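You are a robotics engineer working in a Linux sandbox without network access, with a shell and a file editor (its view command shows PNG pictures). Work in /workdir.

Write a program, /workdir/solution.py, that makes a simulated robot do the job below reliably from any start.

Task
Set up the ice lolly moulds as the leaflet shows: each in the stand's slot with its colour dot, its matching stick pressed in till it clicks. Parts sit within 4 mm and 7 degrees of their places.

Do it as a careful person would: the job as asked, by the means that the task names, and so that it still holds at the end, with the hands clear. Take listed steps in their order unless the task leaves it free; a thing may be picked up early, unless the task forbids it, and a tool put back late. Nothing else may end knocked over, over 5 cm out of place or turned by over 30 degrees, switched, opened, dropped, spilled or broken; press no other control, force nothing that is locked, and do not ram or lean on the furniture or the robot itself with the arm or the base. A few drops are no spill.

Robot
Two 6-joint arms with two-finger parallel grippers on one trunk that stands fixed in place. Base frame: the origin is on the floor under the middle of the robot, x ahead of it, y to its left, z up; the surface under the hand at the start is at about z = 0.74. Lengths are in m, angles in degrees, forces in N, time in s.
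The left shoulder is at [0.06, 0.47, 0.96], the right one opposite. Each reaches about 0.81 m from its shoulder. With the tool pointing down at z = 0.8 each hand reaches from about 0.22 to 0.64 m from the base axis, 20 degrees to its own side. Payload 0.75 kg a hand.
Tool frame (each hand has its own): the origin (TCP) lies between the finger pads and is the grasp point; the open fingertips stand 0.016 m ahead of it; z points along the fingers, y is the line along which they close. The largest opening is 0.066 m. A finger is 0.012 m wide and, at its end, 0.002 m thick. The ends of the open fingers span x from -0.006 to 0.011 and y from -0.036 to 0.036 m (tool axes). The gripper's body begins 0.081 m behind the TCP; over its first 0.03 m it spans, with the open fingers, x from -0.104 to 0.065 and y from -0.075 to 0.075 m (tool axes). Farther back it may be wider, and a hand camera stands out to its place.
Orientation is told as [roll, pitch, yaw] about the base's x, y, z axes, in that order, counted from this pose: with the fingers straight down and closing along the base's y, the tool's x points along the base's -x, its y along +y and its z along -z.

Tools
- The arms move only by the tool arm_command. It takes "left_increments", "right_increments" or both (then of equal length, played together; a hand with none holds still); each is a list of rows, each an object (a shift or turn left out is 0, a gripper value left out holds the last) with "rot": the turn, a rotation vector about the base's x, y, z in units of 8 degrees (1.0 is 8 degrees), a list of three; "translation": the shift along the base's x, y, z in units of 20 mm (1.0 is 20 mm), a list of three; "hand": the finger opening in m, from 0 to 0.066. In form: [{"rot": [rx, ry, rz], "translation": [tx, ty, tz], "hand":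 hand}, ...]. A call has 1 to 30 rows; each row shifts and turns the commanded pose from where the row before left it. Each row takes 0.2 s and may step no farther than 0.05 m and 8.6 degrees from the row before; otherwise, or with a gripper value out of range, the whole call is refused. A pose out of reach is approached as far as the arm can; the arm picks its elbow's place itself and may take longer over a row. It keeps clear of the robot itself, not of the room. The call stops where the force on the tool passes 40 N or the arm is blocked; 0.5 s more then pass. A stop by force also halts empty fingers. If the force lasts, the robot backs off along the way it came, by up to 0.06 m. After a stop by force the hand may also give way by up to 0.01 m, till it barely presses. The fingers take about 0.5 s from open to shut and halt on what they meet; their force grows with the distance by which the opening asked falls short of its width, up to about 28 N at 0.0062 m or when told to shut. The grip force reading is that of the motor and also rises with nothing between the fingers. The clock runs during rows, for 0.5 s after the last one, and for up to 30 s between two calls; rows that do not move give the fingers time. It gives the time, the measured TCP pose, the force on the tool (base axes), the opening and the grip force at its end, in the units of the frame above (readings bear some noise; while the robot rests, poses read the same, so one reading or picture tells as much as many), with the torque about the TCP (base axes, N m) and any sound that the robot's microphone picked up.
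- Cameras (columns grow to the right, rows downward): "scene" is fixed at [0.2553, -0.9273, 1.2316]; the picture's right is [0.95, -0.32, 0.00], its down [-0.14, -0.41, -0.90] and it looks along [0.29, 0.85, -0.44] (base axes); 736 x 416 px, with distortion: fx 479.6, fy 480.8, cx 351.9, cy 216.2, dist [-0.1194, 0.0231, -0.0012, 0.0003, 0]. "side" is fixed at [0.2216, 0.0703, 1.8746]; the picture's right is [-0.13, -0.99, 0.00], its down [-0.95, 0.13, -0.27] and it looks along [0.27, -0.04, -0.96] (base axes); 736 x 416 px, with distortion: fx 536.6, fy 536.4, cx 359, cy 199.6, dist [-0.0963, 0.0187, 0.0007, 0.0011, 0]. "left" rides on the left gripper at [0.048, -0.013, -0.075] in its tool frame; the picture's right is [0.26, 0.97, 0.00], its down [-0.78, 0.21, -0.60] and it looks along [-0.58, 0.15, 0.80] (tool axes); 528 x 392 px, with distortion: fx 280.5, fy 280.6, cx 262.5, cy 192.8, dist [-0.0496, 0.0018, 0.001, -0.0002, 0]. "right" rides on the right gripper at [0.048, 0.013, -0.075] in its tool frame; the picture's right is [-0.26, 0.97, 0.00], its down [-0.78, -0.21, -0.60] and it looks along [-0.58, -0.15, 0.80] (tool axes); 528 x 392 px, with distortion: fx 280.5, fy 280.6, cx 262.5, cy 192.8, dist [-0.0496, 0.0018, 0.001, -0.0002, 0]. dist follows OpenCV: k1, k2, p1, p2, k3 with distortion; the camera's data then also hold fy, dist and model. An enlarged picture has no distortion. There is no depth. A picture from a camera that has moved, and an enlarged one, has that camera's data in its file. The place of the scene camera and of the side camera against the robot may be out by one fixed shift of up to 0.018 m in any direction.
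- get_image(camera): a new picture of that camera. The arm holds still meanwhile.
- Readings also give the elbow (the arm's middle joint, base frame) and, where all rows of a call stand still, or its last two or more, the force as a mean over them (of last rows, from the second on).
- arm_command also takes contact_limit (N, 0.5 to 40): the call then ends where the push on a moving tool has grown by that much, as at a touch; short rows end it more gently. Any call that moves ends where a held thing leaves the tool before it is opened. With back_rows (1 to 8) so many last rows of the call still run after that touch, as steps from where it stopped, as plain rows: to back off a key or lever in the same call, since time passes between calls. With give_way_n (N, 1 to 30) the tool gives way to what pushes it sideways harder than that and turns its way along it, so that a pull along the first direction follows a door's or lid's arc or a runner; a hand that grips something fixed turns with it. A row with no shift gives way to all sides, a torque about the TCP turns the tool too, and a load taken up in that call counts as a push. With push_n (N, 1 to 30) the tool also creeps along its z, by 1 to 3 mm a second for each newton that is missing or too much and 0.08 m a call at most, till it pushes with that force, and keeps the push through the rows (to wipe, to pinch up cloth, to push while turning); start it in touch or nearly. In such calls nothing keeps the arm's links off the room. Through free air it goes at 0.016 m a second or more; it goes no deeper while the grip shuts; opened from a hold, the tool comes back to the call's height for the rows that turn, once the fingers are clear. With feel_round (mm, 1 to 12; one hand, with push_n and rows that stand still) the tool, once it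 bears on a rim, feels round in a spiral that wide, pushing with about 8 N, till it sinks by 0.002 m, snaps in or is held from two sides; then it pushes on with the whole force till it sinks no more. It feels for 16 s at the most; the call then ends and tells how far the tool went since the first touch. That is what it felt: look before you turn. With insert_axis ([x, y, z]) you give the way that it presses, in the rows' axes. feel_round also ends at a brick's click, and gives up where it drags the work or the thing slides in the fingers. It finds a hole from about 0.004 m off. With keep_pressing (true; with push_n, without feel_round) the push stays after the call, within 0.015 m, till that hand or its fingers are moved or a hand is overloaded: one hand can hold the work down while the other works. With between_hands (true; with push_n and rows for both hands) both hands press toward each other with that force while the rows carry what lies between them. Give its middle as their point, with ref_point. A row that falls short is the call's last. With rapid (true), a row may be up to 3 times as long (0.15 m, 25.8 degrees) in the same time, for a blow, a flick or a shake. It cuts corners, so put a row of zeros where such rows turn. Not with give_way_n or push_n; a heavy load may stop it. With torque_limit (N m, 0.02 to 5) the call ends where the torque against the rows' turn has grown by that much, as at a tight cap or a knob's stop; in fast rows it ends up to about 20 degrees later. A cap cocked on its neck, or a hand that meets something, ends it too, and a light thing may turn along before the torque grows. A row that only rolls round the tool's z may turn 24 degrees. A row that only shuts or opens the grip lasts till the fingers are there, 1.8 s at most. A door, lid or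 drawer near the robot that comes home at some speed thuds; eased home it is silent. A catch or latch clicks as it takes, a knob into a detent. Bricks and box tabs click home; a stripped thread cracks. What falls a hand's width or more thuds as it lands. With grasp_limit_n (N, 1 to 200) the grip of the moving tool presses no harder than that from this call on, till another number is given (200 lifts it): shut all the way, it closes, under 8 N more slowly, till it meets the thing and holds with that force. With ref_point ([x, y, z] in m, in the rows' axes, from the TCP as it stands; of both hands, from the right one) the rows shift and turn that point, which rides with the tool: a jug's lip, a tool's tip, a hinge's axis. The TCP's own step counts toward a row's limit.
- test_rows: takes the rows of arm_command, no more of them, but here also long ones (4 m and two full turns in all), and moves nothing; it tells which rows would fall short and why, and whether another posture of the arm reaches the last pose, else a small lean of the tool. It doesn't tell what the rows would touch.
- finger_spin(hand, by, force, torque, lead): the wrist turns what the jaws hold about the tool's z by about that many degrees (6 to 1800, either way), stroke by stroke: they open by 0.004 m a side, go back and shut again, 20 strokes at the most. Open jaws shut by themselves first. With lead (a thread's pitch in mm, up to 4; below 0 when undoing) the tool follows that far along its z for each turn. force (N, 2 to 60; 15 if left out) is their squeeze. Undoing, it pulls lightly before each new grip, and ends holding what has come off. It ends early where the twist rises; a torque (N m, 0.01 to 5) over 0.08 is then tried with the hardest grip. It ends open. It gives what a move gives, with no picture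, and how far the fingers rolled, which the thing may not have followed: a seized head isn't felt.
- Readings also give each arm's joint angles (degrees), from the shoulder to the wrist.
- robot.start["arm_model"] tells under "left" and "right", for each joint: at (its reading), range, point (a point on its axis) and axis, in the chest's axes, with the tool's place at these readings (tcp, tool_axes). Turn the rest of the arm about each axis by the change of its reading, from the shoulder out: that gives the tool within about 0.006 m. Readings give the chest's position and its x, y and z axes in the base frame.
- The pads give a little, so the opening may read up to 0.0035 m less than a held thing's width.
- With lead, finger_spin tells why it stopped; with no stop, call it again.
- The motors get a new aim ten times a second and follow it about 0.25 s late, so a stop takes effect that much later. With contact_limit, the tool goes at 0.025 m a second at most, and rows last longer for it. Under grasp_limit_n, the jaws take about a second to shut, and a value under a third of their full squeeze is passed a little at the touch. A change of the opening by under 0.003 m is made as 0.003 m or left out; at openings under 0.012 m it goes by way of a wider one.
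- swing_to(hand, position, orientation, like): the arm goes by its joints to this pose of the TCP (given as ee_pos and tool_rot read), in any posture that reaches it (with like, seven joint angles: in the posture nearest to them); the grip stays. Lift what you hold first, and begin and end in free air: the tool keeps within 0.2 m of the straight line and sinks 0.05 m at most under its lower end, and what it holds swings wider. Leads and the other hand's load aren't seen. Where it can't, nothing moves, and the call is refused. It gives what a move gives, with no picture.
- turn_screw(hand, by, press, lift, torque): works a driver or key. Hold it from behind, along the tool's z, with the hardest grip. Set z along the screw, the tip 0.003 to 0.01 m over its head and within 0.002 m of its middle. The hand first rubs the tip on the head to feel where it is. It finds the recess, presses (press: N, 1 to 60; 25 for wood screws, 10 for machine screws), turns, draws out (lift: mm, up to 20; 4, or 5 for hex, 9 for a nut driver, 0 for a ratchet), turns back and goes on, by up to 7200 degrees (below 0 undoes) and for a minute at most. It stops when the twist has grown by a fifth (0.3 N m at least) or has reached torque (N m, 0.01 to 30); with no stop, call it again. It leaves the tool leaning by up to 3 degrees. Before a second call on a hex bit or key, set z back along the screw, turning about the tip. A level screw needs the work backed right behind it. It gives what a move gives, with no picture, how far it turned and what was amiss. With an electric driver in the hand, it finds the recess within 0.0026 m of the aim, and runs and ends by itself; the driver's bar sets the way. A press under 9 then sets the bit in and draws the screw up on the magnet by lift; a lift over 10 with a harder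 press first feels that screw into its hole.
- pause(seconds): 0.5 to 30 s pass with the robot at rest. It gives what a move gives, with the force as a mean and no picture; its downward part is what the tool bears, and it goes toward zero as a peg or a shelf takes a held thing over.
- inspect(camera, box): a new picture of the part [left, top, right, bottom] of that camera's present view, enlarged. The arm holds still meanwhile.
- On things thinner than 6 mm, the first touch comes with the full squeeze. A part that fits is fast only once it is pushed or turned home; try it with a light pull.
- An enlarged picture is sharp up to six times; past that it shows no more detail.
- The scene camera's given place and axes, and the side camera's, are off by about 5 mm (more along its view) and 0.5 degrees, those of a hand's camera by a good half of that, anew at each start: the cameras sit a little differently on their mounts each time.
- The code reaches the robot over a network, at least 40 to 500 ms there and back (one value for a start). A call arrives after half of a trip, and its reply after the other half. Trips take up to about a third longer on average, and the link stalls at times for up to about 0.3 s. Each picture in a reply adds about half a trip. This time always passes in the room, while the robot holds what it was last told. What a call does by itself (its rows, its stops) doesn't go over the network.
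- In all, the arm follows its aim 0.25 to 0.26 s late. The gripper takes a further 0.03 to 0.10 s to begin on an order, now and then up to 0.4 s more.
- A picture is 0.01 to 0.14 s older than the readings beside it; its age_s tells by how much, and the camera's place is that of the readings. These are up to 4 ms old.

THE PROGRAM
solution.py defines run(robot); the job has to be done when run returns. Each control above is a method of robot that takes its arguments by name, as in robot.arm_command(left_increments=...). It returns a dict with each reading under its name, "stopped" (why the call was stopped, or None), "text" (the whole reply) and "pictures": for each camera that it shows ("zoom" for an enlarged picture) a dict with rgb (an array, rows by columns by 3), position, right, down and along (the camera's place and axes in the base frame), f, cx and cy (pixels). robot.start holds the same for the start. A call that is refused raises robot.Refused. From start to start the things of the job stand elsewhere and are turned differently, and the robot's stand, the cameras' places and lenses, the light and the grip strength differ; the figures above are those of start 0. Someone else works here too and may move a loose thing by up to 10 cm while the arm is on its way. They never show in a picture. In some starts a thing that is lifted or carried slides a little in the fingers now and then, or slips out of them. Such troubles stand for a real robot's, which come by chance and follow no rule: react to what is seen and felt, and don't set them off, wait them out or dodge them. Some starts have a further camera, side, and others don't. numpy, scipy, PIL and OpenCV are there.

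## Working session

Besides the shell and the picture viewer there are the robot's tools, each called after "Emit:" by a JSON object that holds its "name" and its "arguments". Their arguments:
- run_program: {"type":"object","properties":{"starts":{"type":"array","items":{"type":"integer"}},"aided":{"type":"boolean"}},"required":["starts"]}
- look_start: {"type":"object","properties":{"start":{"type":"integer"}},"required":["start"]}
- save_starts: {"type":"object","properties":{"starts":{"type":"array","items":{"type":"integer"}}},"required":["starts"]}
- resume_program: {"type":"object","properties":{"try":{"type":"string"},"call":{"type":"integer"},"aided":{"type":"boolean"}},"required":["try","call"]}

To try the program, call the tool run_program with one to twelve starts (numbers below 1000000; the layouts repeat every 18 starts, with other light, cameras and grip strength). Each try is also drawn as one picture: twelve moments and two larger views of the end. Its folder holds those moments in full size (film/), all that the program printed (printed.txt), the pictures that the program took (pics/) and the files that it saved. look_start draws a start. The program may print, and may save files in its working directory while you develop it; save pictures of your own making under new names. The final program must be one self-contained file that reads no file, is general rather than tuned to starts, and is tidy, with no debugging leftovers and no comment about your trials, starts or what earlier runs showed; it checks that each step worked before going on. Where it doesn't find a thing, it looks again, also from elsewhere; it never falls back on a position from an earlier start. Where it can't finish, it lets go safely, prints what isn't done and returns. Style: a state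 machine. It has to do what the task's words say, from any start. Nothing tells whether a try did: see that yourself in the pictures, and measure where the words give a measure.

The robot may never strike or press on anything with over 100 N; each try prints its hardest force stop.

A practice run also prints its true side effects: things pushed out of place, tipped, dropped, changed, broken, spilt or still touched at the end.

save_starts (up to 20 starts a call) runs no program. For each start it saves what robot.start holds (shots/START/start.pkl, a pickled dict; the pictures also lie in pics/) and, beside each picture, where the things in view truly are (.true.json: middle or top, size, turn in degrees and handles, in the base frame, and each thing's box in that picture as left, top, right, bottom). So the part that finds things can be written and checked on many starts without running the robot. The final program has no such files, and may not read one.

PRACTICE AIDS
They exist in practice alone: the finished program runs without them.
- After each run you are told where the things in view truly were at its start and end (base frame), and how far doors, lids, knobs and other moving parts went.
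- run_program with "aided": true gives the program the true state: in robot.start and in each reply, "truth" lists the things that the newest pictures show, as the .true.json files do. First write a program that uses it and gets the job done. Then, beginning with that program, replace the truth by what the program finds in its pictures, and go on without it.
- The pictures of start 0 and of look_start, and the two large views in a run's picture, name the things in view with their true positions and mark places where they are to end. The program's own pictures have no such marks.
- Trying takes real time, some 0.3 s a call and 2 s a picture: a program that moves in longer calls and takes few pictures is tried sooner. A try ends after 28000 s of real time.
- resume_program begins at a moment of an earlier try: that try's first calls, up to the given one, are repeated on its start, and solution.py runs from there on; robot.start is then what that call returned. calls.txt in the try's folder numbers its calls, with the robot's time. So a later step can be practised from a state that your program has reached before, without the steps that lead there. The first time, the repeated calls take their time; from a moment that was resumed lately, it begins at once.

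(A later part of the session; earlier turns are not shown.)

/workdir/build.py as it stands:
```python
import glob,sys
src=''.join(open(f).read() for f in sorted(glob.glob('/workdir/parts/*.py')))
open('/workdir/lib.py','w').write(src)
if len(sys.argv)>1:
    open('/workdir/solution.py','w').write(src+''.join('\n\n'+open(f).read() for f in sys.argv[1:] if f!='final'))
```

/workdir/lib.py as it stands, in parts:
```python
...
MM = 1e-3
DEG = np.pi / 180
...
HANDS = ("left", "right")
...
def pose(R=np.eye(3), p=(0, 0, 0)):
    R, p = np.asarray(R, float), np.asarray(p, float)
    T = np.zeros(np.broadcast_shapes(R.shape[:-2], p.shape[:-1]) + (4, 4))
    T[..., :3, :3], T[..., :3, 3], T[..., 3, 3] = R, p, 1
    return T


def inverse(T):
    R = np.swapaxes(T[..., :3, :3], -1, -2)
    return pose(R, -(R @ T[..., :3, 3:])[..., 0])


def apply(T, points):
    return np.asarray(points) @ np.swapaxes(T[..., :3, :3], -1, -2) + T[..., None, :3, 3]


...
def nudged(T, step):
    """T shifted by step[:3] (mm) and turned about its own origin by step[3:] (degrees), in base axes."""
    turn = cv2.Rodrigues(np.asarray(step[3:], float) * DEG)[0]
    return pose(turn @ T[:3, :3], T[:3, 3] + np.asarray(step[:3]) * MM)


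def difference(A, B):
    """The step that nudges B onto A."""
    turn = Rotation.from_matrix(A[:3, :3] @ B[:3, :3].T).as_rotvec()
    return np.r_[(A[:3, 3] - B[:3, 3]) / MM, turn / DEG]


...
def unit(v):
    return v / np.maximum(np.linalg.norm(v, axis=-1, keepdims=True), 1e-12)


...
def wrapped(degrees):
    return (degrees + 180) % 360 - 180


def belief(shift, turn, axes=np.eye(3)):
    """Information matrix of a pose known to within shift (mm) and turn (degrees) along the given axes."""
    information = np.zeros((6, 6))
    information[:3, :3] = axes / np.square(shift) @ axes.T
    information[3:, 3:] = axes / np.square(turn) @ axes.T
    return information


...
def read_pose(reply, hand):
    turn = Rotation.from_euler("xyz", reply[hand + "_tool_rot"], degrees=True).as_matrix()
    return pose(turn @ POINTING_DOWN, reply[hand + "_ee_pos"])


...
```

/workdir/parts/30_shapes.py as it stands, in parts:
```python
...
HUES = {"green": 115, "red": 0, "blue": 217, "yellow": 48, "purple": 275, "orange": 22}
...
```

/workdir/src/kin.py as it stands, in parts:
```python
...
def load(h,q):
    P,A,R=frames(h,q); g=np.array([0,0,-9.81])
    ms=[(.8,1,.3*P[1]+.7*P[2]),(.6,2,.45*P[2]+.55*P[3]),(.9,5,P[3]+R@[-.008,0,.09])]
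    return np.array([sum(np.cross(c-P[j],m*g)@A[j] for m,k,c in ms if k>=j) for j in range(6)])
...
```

View /workdir/pics/a.png

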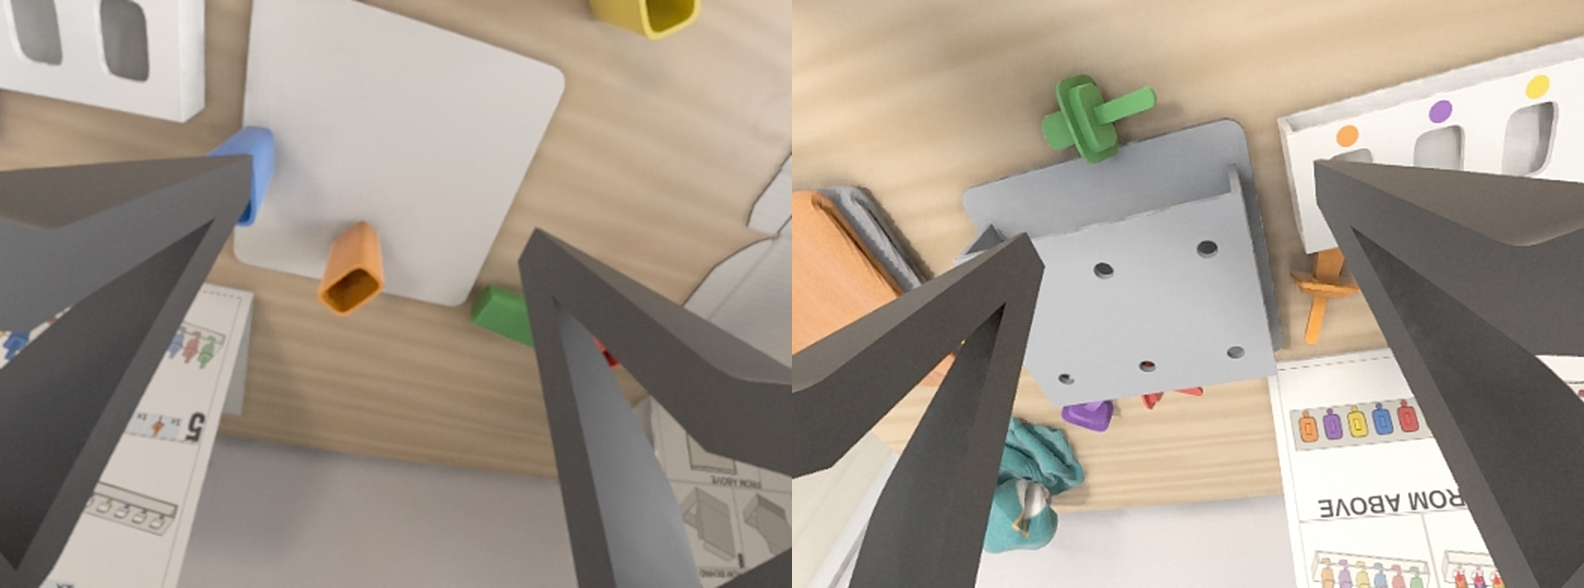

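```bash
cd /workdir && cat >> parts/30_shapes.py <<'E'

FINGER_SECTIONS = ((16, -3, 7, 0, 2), (-28, -19, 17, 3.8, 19.5), (-50, -27, 29, 5.8, 25))


def fingers(opening, sections=FINGER_SECTIONS):
    """Both fingers in the tool frame, from cross sections (z, x from, x to, inner y, outer y) in mm."""
    corners = np.array([(x, y, z) for z, *box in sections for x in box[:2] for y in box[2:]]) * MM
    return [(corners + [0, opening / 2, 0]) * [1, side, 1] for side in (1, -1)]
E
cat > parts/40_vision.py <<'E'


# ---------------------------------------------------------------- pictures and model fitting

def ramp(value, edge, width):
    return np.clip((value - edge) / width + 0.5, 0, 1)


def sample(image, points):
    return cv2.remap(image, points.astype(np.float32), None, cv2.INTER_LINEAR, borderMode=cv2.BORDER_REPLICATE)


def grown(mask, pixels):
    disc = cv2.getStructuringElement(cv2.MORPH_ELLIPSE, (2 * pixels + 1, 2 * pixels + 1))
    return cv2.dilate(mask.astype(np.uint8), disc) > 0


def draw(canvas, outlines, offset=(0, 0)):
    for points in outlines:
        hull = cv2.convexHull(np.clip(points - offset, -2e4, 2e4).astype(np.float32))
        cv2.fillConvexPoly(canvas, np.round(hull * 16).astype(np.int32), 1, shift=4)
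    return canvas


def camera_pose(picture):
    u, _, vt = np.linalg.svd(np.array([picture["right"], picture["down"], picture["along"]]).T)
    return pose(u @ vt, picture["position"])


class Shot:
    """An undistorted picture with the pose of its camera and a mask of what may hide things."""

    def __init__(self, picture, gains=(1, 1, 1)):
        self.focal = np.array([picture["f"], picture.get("fy", picture["f"])])
        self.middle = np.array([picture["cx"], picture["cy"]])
        self.size = np.array(picture["rgb"].shape[1::-1])
        K = np.array([[self.focal[0], 0, self.middle[0]], [0, self.focal[1], self.middle[1]], [0, 0, 1]])
        distortion = np.array(picture.get("dist", np.zeros(5)), float)
        maps = cv2.initUndistortRectifyMap(K, distortion, None, K, tuple(map(int, self.size)), cv2.CV_32FC1)
        raw = cv2.remap(np.ascontiguousarray(picture["rgb"]), *maps, cv2.INTER_CUBIC, borderMode=cv2.BORDER_REPLICATE)
        self.glare = raw[..., 0] > 248
        self.rgb = raw.astype(np.float32) / 255 * np.float32(gains)
        self.hue, self.saturation, self.value = cv2.split(cv2.cvtColor(self.rgb, cv2.COLOR_RGB2HSV))
        self.T = camera_pose(picture)
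        wood = (np.abs(self.hue - 32) < 12) & (np.abs(self.saturation - 0.43) < 0.2) & (self.value > 0.25)
        self.wood_saturation = np.median(self.saturation[wood]) if wood.sum() > 3000 else 0.45
        self.blind = (self.value < 0.3) & (self.saturation * self.value < 0.085)
        self.tints = {}

    def local(self, points):
        return (np.asarray(points) - self.T[:3, 3]) @ self.T[:3, :3]

    def project(self, points):
        local = self.local(points)
        return local[..., :2] / np.maximum(local[..., 2:], 0.004) * self.focal + self.middle

    def shows(self, points, border=3):
        pixels = self.project(points)
        inside = (pixels > border) & (pixels < self.size - 1 - border)
        return inside.all(-1) & (self.local(points)[..., 2] > 0.02)

    def on_level(self, pixels, height):
        """Where the rays through the pixels meet the level plane at that height."""
        flat = (np.asarray(pixels) - self.middle) / self.focal
        rays = np.concatenate([flat, np.ones_like(flat[..., :1])], -1) @ self.T[:3, :3].T
        return self.T[:3, 3] + rays * (height - self.T[2, 3]) / np.minimum(rays[..., 2:], -0.02)

    def silhouette(self, solids, T=np.eye(4)):
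        canvas = np.zeros(self.size[::-1], np.uint8)
        ahead = [apply(T, solid) for solid in solids if self.local(apply(T, solid))[:, 2].min() > 0]
        return draw(canvas, [self.project(points) for points in ahead]) > 0

    def tint(self, colour):
        """How much each pixel looks like the plastic of that colour, from 0 to 1."""
        if colour not in self.tints:
            below, above = {"red": (25, 12), "orange": (10, 14), "yellow": (12, 20), "blue": (17, 28)}.get(
                colour, (30, 35))
            warm = self.wood_saturation + 0.22
            least = {"red": 0.4, "orange": warm, "yellow": warm - 0.04, "blue": 0.42}.get(colour, 0.3)
            off = wrapped(self.hue - HUES[colour])
            self.tints[colour] = (ramp(off, -below, 5) * ramp(-off, -above, 5) * ramp(self.saturation, least, 0.16)
                                  * ramp(self.saturation * self.value, 0.06, 0.04)).astype(np.float32)
        return self.tints[colour]


def outline(shot, solids, T, spacing=2.5):
    """Points on the silhouette of convex solids at pose T (own frame) and their outward normals in the picture."""
    hulls = []
    for solid in solids:
        pixels = shot.project(apply(T, solid))
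        order = cv2.convexHull(pixels.astype(np.float32), returnPoints=False)[:, 0]
        sides = np.roll(pixels[order], -1, 0) - pixels[order]
        hulls.append((solid[order], pixels[order], sides, unit(sides[:, ::-1] * [1, -1])))
    found = []
    for k, (corners, pixels, sides, normals) in enumerate(hulls):
        marks = np.r_[0, np.cumsum(np.linalg.norm(sides, axis=1))]
        place = np.interp(np.arange(0, marks[-1], max(spacing, marks[-1] / 250)), marks, np.arange(len(marks)))
        side, share = place.astype(int), (place % 1)[:, None]
        points = corners[side] * (1 - share) + np.roll(corners, -1, 0)[side] * share
        seen, free = shot.project(apply(T, points)), np.ones(len(side), bool)
        for _, other, _, outward in hulls[:k] + hulls[k + 1:]:
            free &= (seen @ outward.T - (other * outward).sum(1)).max(1) > 1.5
        found.append((points[free], normals[side][free]))
    return np.vstack([points for points, _ in found]), np.vstack([normals for _, normals in found])


def find_edges(shot, image, T, points, normals, reach, least, blind=None):
    """Look along each normal for the place where image drops. Rows: point, pixel, normal, hidden beyond."""
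    inside = shot.shows(apply(T, points), 2)
    points, normals = points[inside], normals[inside]
    if not len(points):
        return np.zeros((0, 8))
    pixels, steps = shot.project(apply(T, points)), np.arange(-reach - 2.5, reach + 2.6, 0.5)
    total = np.cumsum(sample(image, pixels[:, None] + steps[:, None] * normals[:, None]), 1)
    drop, offsets = (2 * total[:, 4:-4] - total[:, :-8] - total[:, 8:]) / 4, steps[4:-4] + 0.25
    best = np.argmax(np.minimum(drop, 3 * least) * np.exp(-0.5 * (offsets / reach) ** 2) + 0.5 * drop, 1)
    strong = (drop[np.arange(len(best)), best] > least) & (np.abs(offsets[best]) < reach)
    pixels = pixels + offsets[best, None] * normals
    fine = np.arange(-2, 2.1, 0.25)
    colours = sample(shot.rgb, pixels[:, None] + fine[:, None] * normals[:, None])
    slope = np.square(colours[:, 4:] - colours[:, :-4]).sum(-1) ** 2 + 1e-12
    pixels = pixels + (slope @ fine[2:-2] / slope.sum(1))[:, None] * normals
    strong &= ((pixels > 3) & (pixels < shot.size - 4)).all(1)
    cover = (shot.blind if blind is None else blind).astype(np.float32)
    hidden = sample(cover, pixels[:, None] + np.array([[1.5], [3.5]]) * normals[:, None]).max(1) > 0.5
    return np.c_[points, pixels, normals, hidden][strong]


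@dataclass
class Fit:
    T: np.ndarray
    information: np.ndarray
    support: int
    score: float = 0.0


def fit_pose(shot, measure, start, prior, reaches, expected=None):
    """Robust fit of a pose to the edges that measure(T, reach) finds, drawn toward the expected pose by prior."""
    T, information, support = start, np.zeros((6, 6)), 0
    expected = start if expected is None else expected
    for reach in reaches:
        edges = measure(T, reach)
        points, pixels, normals, hidden = edges[:, :3], edges[:, 3:5], edges[:, 5:7], edges[:, 7] > 0
        scale = max(0.6, reach / 4)
        for _ in range(3):
            world = apply(T, points)
            local = shot.local(world)
            depth = np.maximum(local[:, 2:], 0.004)
            error = ((shot.project(world) - pixels) * normals).sum(1)
            across = normals * shot.focal / depth
            pull = np.c_[across, -(across * local[:, :2]).sum(1, keepdims=True) / depth] @ shot.T[:3, :3].T
            J = np.c_[pull * MM, np.cross(world - T[:3, 3], pull) * DEG]
            weight = ~(hidden & (error > 0)) / (1 + (error / scale) ** 2) / (2.5 * scale) ** 2
            information = J.T @ (J * weight[:, None])
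            step = np.linalg.solve(information + prior, -J.T @ (weight * error) - prior @ difference(T, expected))
            T, support = nudged(T, step), int(((np.abs(error) < 1.5 * scale) & ~hidden).sum())
    return Fit(T, information, support)
E
python build.py; cat > dev.py <<'E'
import sys,pickle,json,time,glob
sys.path.insert(0,'/workdir')
from lib import *
from PIL import Image
np.set_printoptions(suppress=True,precision=1,linewidth=220)
STARTS=list(range(36))+[1000,5001]
def start(s): return pickle.load(open(f'/workdir/shots/{s}/start.pkl','rb'))
def img(shot,g=1): return (np.clip(shot.rgb,0,1)**g*255).astype(np.uint8)
def dots(im,uv,c=(255,0,255),k=1):
    for q in uv*k+(k-1)/2:
        if 0<=q[0]<im.shape[1]-1 and 0<=q[1]<im.shape[0]-1: im[int(round(q[1])),int(round(q[0]))]=c
    return im
def montage(ims,cols,path='/workdir/pics/a.png',scale=1):
    h=max(i.shape[0] for i in ims); w=max(i.shape[1] for i in ims); M=np.zeros((-(-len(ims)//cols)*h,cols*w,3),np.uint8)
    for k,i in enumerate(ims): M[k//cols*h:k//cols*h+i.shape[0],k%cols*w:k%cols*w+i.shape[1]]=i
    if scale!=1: M=cv2.resize(M,None,fx=scale,fy=scale,interpolation=cv2.INTER_AREA)
    Image.fromarray(M).save(path)
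E
cat > t7.py <<'E'
from dev import *
import lib
shots=[]
for s in STARTS:
    r=start(s)
    for h in HANDS:
        sh=Shot(r['pictures'][h]); sh.T=inverse(read_pose(r,h))@sh.T; shots.append((s,h,sh,r[h+'_opening']))
for h in HANDS: print(h,np.array2string(np.mean([x[2].T for x in shots if x[1]==h],0),precision=5), np.std([x[2].T for x in shots if x[1]==h],0).max())
p=np.array([-3,7,0,2,-19,17,3.8,19.5])
def sec(p): return ((16,*p[:4]),(-28,*p[4:]))
for it in range(4):
    E=[];Ts=[]
    for s,h,sh,o in shots:
        dark=-np.log(sh.value+.05); sol=fingers(.066,sec(p))
        def measure(T,reach):
            P,n=outline(sh,sol,T); k=P[:,2]>-.012
            return find_edges(sh,dark,T,P[k],n[k],reach,.2,np.zeros_like(sh.blind))
        f=fit_pose(sh,measure,np.eye(4),belief([2.]*3,[.25]*3),(16,12,8,5,3,3)); Ts.append(f)
        E.append(measure(f.T,4))
    # shape update
    base=np.vstack(fingers(.066,sec(p)))
    def model(P,q):
        a,b=np.array(sec(p)),np.array(sec(q)); w=((16-P[:,2]/MM)/44)[:,None]; A=a[0]*(1-w)+a[1]*w; B=b[0]*(1-w)+b[1]*w
        u=(P[:,0]/MM-A[:,1])/(A[:,2]-A[:,1]); v=(abs(P[:,1])/MM-33-A[:,3])/(A[:,4]-A[:,3])
        return np.c_[B[:,1]+u*(B[:,2]-B[:,1]),np.sign(P[:,1])*(33+B[:,3]+v*(B[:,4]-B[:,3])),P[:,2]/MM]*MM
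    def res(q): return np.concatenate([((x[2].project(apply(f.T,model(e[:,:3],q)))-e[:,3:5])*e[:,5:7]).sum(1) for x,f,e in zip(shots,Ts,E)]+[(q-p)*[1,10,30,1,1,1,1,1]])
    o=least_squares(res,p,loss='cauchy'); p=o.x
    D=np.array([difference(f.T,np.eye(4)) for f in Ts])
    np.set_printoptions(precision=2)
    print(p,np.median(abs(o.fun)),'mean',D.mean(0),'L',D[::2].mean(0)[:3],'sd',D.std(0),min(f.support for f in Ts))
ims=[]
for (s,h,sh,o),f in list(zip(shots,Ts))[12:18]:
    im=cv2.resize(img(sh,.6),None,fx=2,fy=2); P,n=outline(sh,fingers(.066,sec(p)),f.T); ims.append(dots(im,sh.project(apply(f.T,P)),k=2)[160:560,150:900])
montage(ims,2)
E
python t7.py
```

```text
left [[ 0.25624 -0.77543 -0.5771   0.04829]
 [ 0.96661  0.20576  0.15271 -0.01276]
 [ 0.00033 -0.59696  0.80227 -0.07524]
 [ 0.       0.       0.       1.     ]] 0.0009738635840812823
right [[-0.25576 -0.77563 -0.57704  0.04817]
 [ 0.96674 -0.20518 -0.1527   0.01283]
 [ 0.00004 -0.59691  0.80231 -0.0742 ]
 [ 0.       0.       0.       1.     ]] 0.0009702664640361116Traceback (most recent call last):
  File "/workdir/t7.py", line 18, in <module>
    f=fit_pose(sh,measure,np.eye(4),belief([2.]*3,[.25]*3),(16,12,8,5,3,3)); Ts.append(f)
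  File "/workdir/lib.py", line 361, in fit_pose
    edges = measure(T, reach)
  File "/workdir/t7.py", line 16, in measure
    P,n=outline(sh,sol,T); k=P[:,2]>-.012
        ~~~~~~~^^^^^^^^^^
  File "/workdir/lib.py", line 318, in outline
    points = corners[side] * (1 - share) + np.roll(corners, -1, 0)[side] * share
             ~~~~~~~^^^^^^
IndexError: index 6 is out of bounds for axis 0 with size 6
```

View /workdir/pics/a.png

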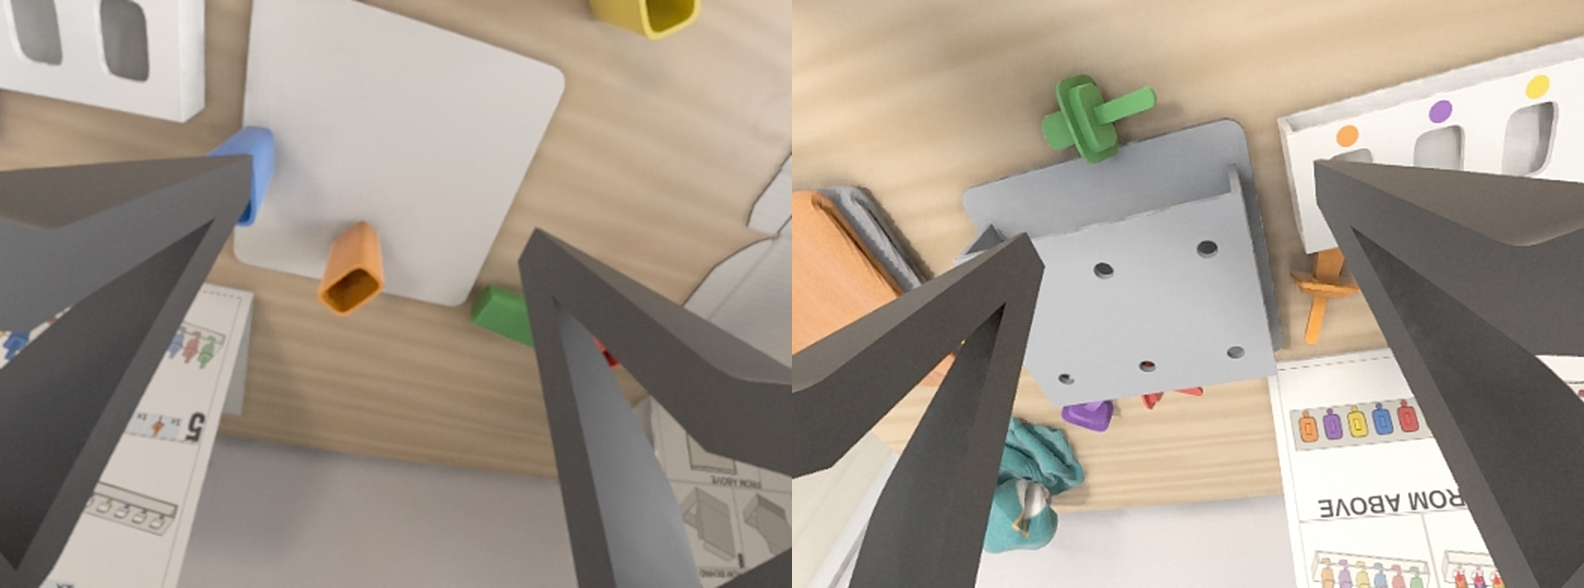

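```bash
cd /workdir && python - <<'E'
import re
p='parts/40_vision.py'; s=open(p).read()
s=s.replace("place = np.interp(np.arange(0, marks[-1], max(spacing, marks[-1] / 250)), marks, np.arange(len(marks)))",
"count = int(np.clip(marks[-1] / spacing, 8, 250))\n        place = np.interp(marks[-1] * np.arange(count) / count, marks, np.arange(len(marks))) % len(sides)")
open(p,'w').write(s)
E
python build.py; python t7.py
```

```text
left [[ 0.25624 -0.77543 -0.5771   0.04829]
 [ 0.96661  0.20576  0.15271 -0.01276]
 [ 0.00033 -0.59696  0.80227 -0.07524]
 [ 0.       0.       0.       1.     ]] 0.0009738635840812823
right [[-0.25576 -0.77563 -0.57704  0.04817]
 [ 0.96674 -0.20518 -0.1527   0.01283]
 [ 0.00004 -0.59691  0.80231 -0.0742 ]
 [ 0.       0.       0.       1.     ]] 0.0009702664640361116
[ -2.61   7.29  -0.3    1.54 -18.6   16.19   4.2   20.91] 0.14994554137334015 mean [ 1.47 -0.06 -0.93  0.01  0.13 -0.01] L [ 1.44 -0.25 -1.22] sd [2.33 1.72 2.67 0.07 0.05 0.12] 46
[ -2.53   7.34  -0.31   1.5  -18.24  16.02   4.03  21.25] 0.10491645131551136 mean [ 1.43 -0.06 -0.82  0.02  0.05 -0.02] L [ 1.41 -0.27 -1.14] sd [2.37 1.71 2.81 0.07 0.04 0.14] 49
[ -2.51   7.35  -0.31   1.49 -18.01  15.99   3.91  21.28] 0.10233924276285736 mean [ 1.42 -0.06 -0.78  0.02  0.01 -0.02] L [ 1.4  -0.29 -1.1 ] sd [2.37 1.71 2.81 0.07 0.04 0.13] 49
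[ -2.5    7.35  -0.3    1.48 -17.87  16.     3.84  21.2 ] 0.10149417802224267 mean [ 1.41 -0.06 -0.75  0.02  0.01 -0.02] L [ 1.38 -0.3  -1.07] sd [2.37 1.71 2.8  0.07 0.04 0.13] 48
```

View /workdir/pics/a.png

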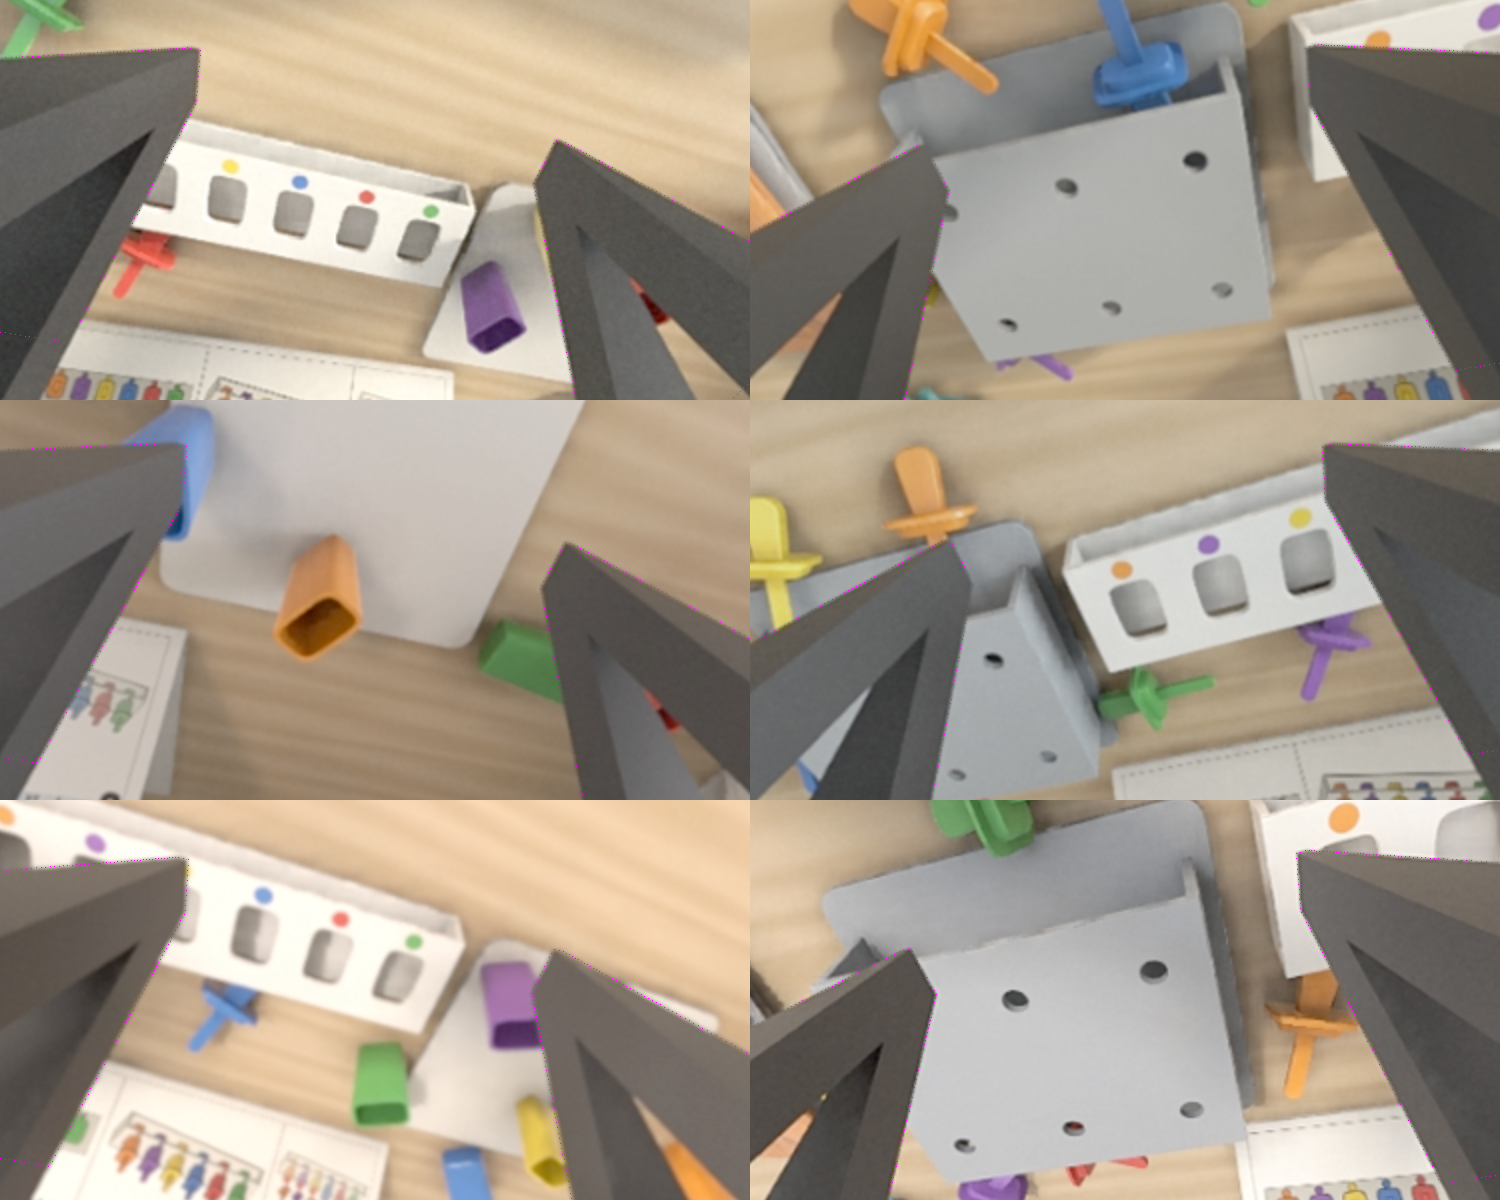

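```bash
cd /workdir && python - <<'E'
p='parts/30_shapes.py'; s=open(p).read()
s=s.replace("((16, -3, 7, 0, 2), (-28, -19, 17, 3.8, 19.5), (-50, -27, 29, 5.8, 25))","((15.3, -1.2, 8.6, -0.3, 1.5), (-28.7, -16.6, 17.3, 3.8, 21.2), (-50, -25, 29, 5.8, 25.5))")
open(p,'w').write(s)
E
python build.py; cat > t8.py <<'E'
from dev import *
np.set_printoptions(precision=2)
for S in (0,10,12,15):
    log=pickle.load(open(f'runs/010_start{S}/log.pkl','rb'))
    for h in HANDS:
        Ms=[inverse(read_pose(log[max(i-1,0)][2],h))@camera_pose(r['pictures'][h]) for i,(n,k,r) in enumerate(log) if h in r.get('pictures',{})]
        D=np.array([difference(M,Ms[1]) for M in Ms]); print(S,h,Ms[1][:3,3]*1e3,'start',D[0],'mean',D[1:].mean(0),'sd',D[1:].std(0))
        print(np.array2string(Rotation.from_matrix(np.mean(Ms[1:],0)[:3,:3]).as_euler('ZYX',degrees=True),precision=2), np.mean(Ms[1:],0)[:3,3]*1e3)
E
python t8.py
```

```text
0 left [ 48.44 -12.67 -75.31] start [-0.21 -0.22 -0.14  0.01 -0.14  0.05] mean [-0.28 -0.29  0.06  0.06 -0.13  0.08] sd [0.36 0.34 0.28 0.12 0.1  0.14]
[ 75.21  -0.02 -36.66] [ 48.17 -12.96 -75.25]
0 right [ 47.51  13.13 -74.47] start [ 0.19 -0.79  0.29 -0.04 -0.05 -0.01] mean [ 0.61 -0.35  0.23 -0.01 -0.09  0.04] sd [0.8  0.71 0.23 0.07 0.05 0.13]
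[104.9    0.   -36.68] [ 48.12  12.77 -74.24]
10 left [ 48.14 -12.83 -75.3 ] start [ 0.06 -0.09 -0.18  0.   -0.16 -0.04] mean [ 0.07  0.02  0.19  0.07 -0.16  0.01] sd [0.34 0.33 0.2  0.06 0.06 0.07]
[ 75.17   0.   -36.64] [ 48.21 -12.81 -75.11]
10 right [ 47.59  13.56 -74.64] start [ 0.2  -0.75  0.53 -0.03 -0.06  0.  ] mean [ 0.25 -0.47  0.45  0.02 -0.03  0.06] sd [0.56 0.4  0.31 0.07 0.04 0.06]
[104.87   0.02 -36.62] [ 47.85  13.08 -74.19]
12 left [ 48.51 -12.13 -75.27] start [-0.25 -0.44 -0.1   0.1  -0.12  0.1 ] mean [-0.52 -0.6   0.11  0.02 -0.07  0.05] sd [0.59 0.35 0.3  0.07 0.08 0.06]
[ 75.06  -0.03 -36.67] [ 47.99 -12.73 -75.16]
12 right [ 48.81  13.98 -73.99] start [-0.56 -0.55 -0.43 -0.    0.07 -0.03] mean [-0.68 -1.04 -0.24 -0.04  0.06 -0.03] sd [0.39 0.91 0.2  0.04 0.06 0.06]
[104.7   -0.03 -36.67] [ 48.13  12.94 -74.24]
15 left [ 47.97 -12.18 -75.16] start [-0.15 -0.46 -0.32 -0.09 -0.1   0.17] mean [-0.01 -0.53 -0.21 -0.07 -0.07  0.14] sd [0.55 0.54 0.29 0.08 0.15 0.12]
[ 75.14   0.01 -36.68] [ 47.96 -12.71 -75.37]
15 right [ 48.49  14.47 -74.51] start [-0.5  -0.49  0.36  0.02  0.06  0.07] mean [-0.36 -1.51  0.41 -0.    0.03  0.02] sd [0.62 1.   0.36 0.06 0.21 0.12]
[104.79   0.03 -36.73] [ 48.13  12.95 -74.09]
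```

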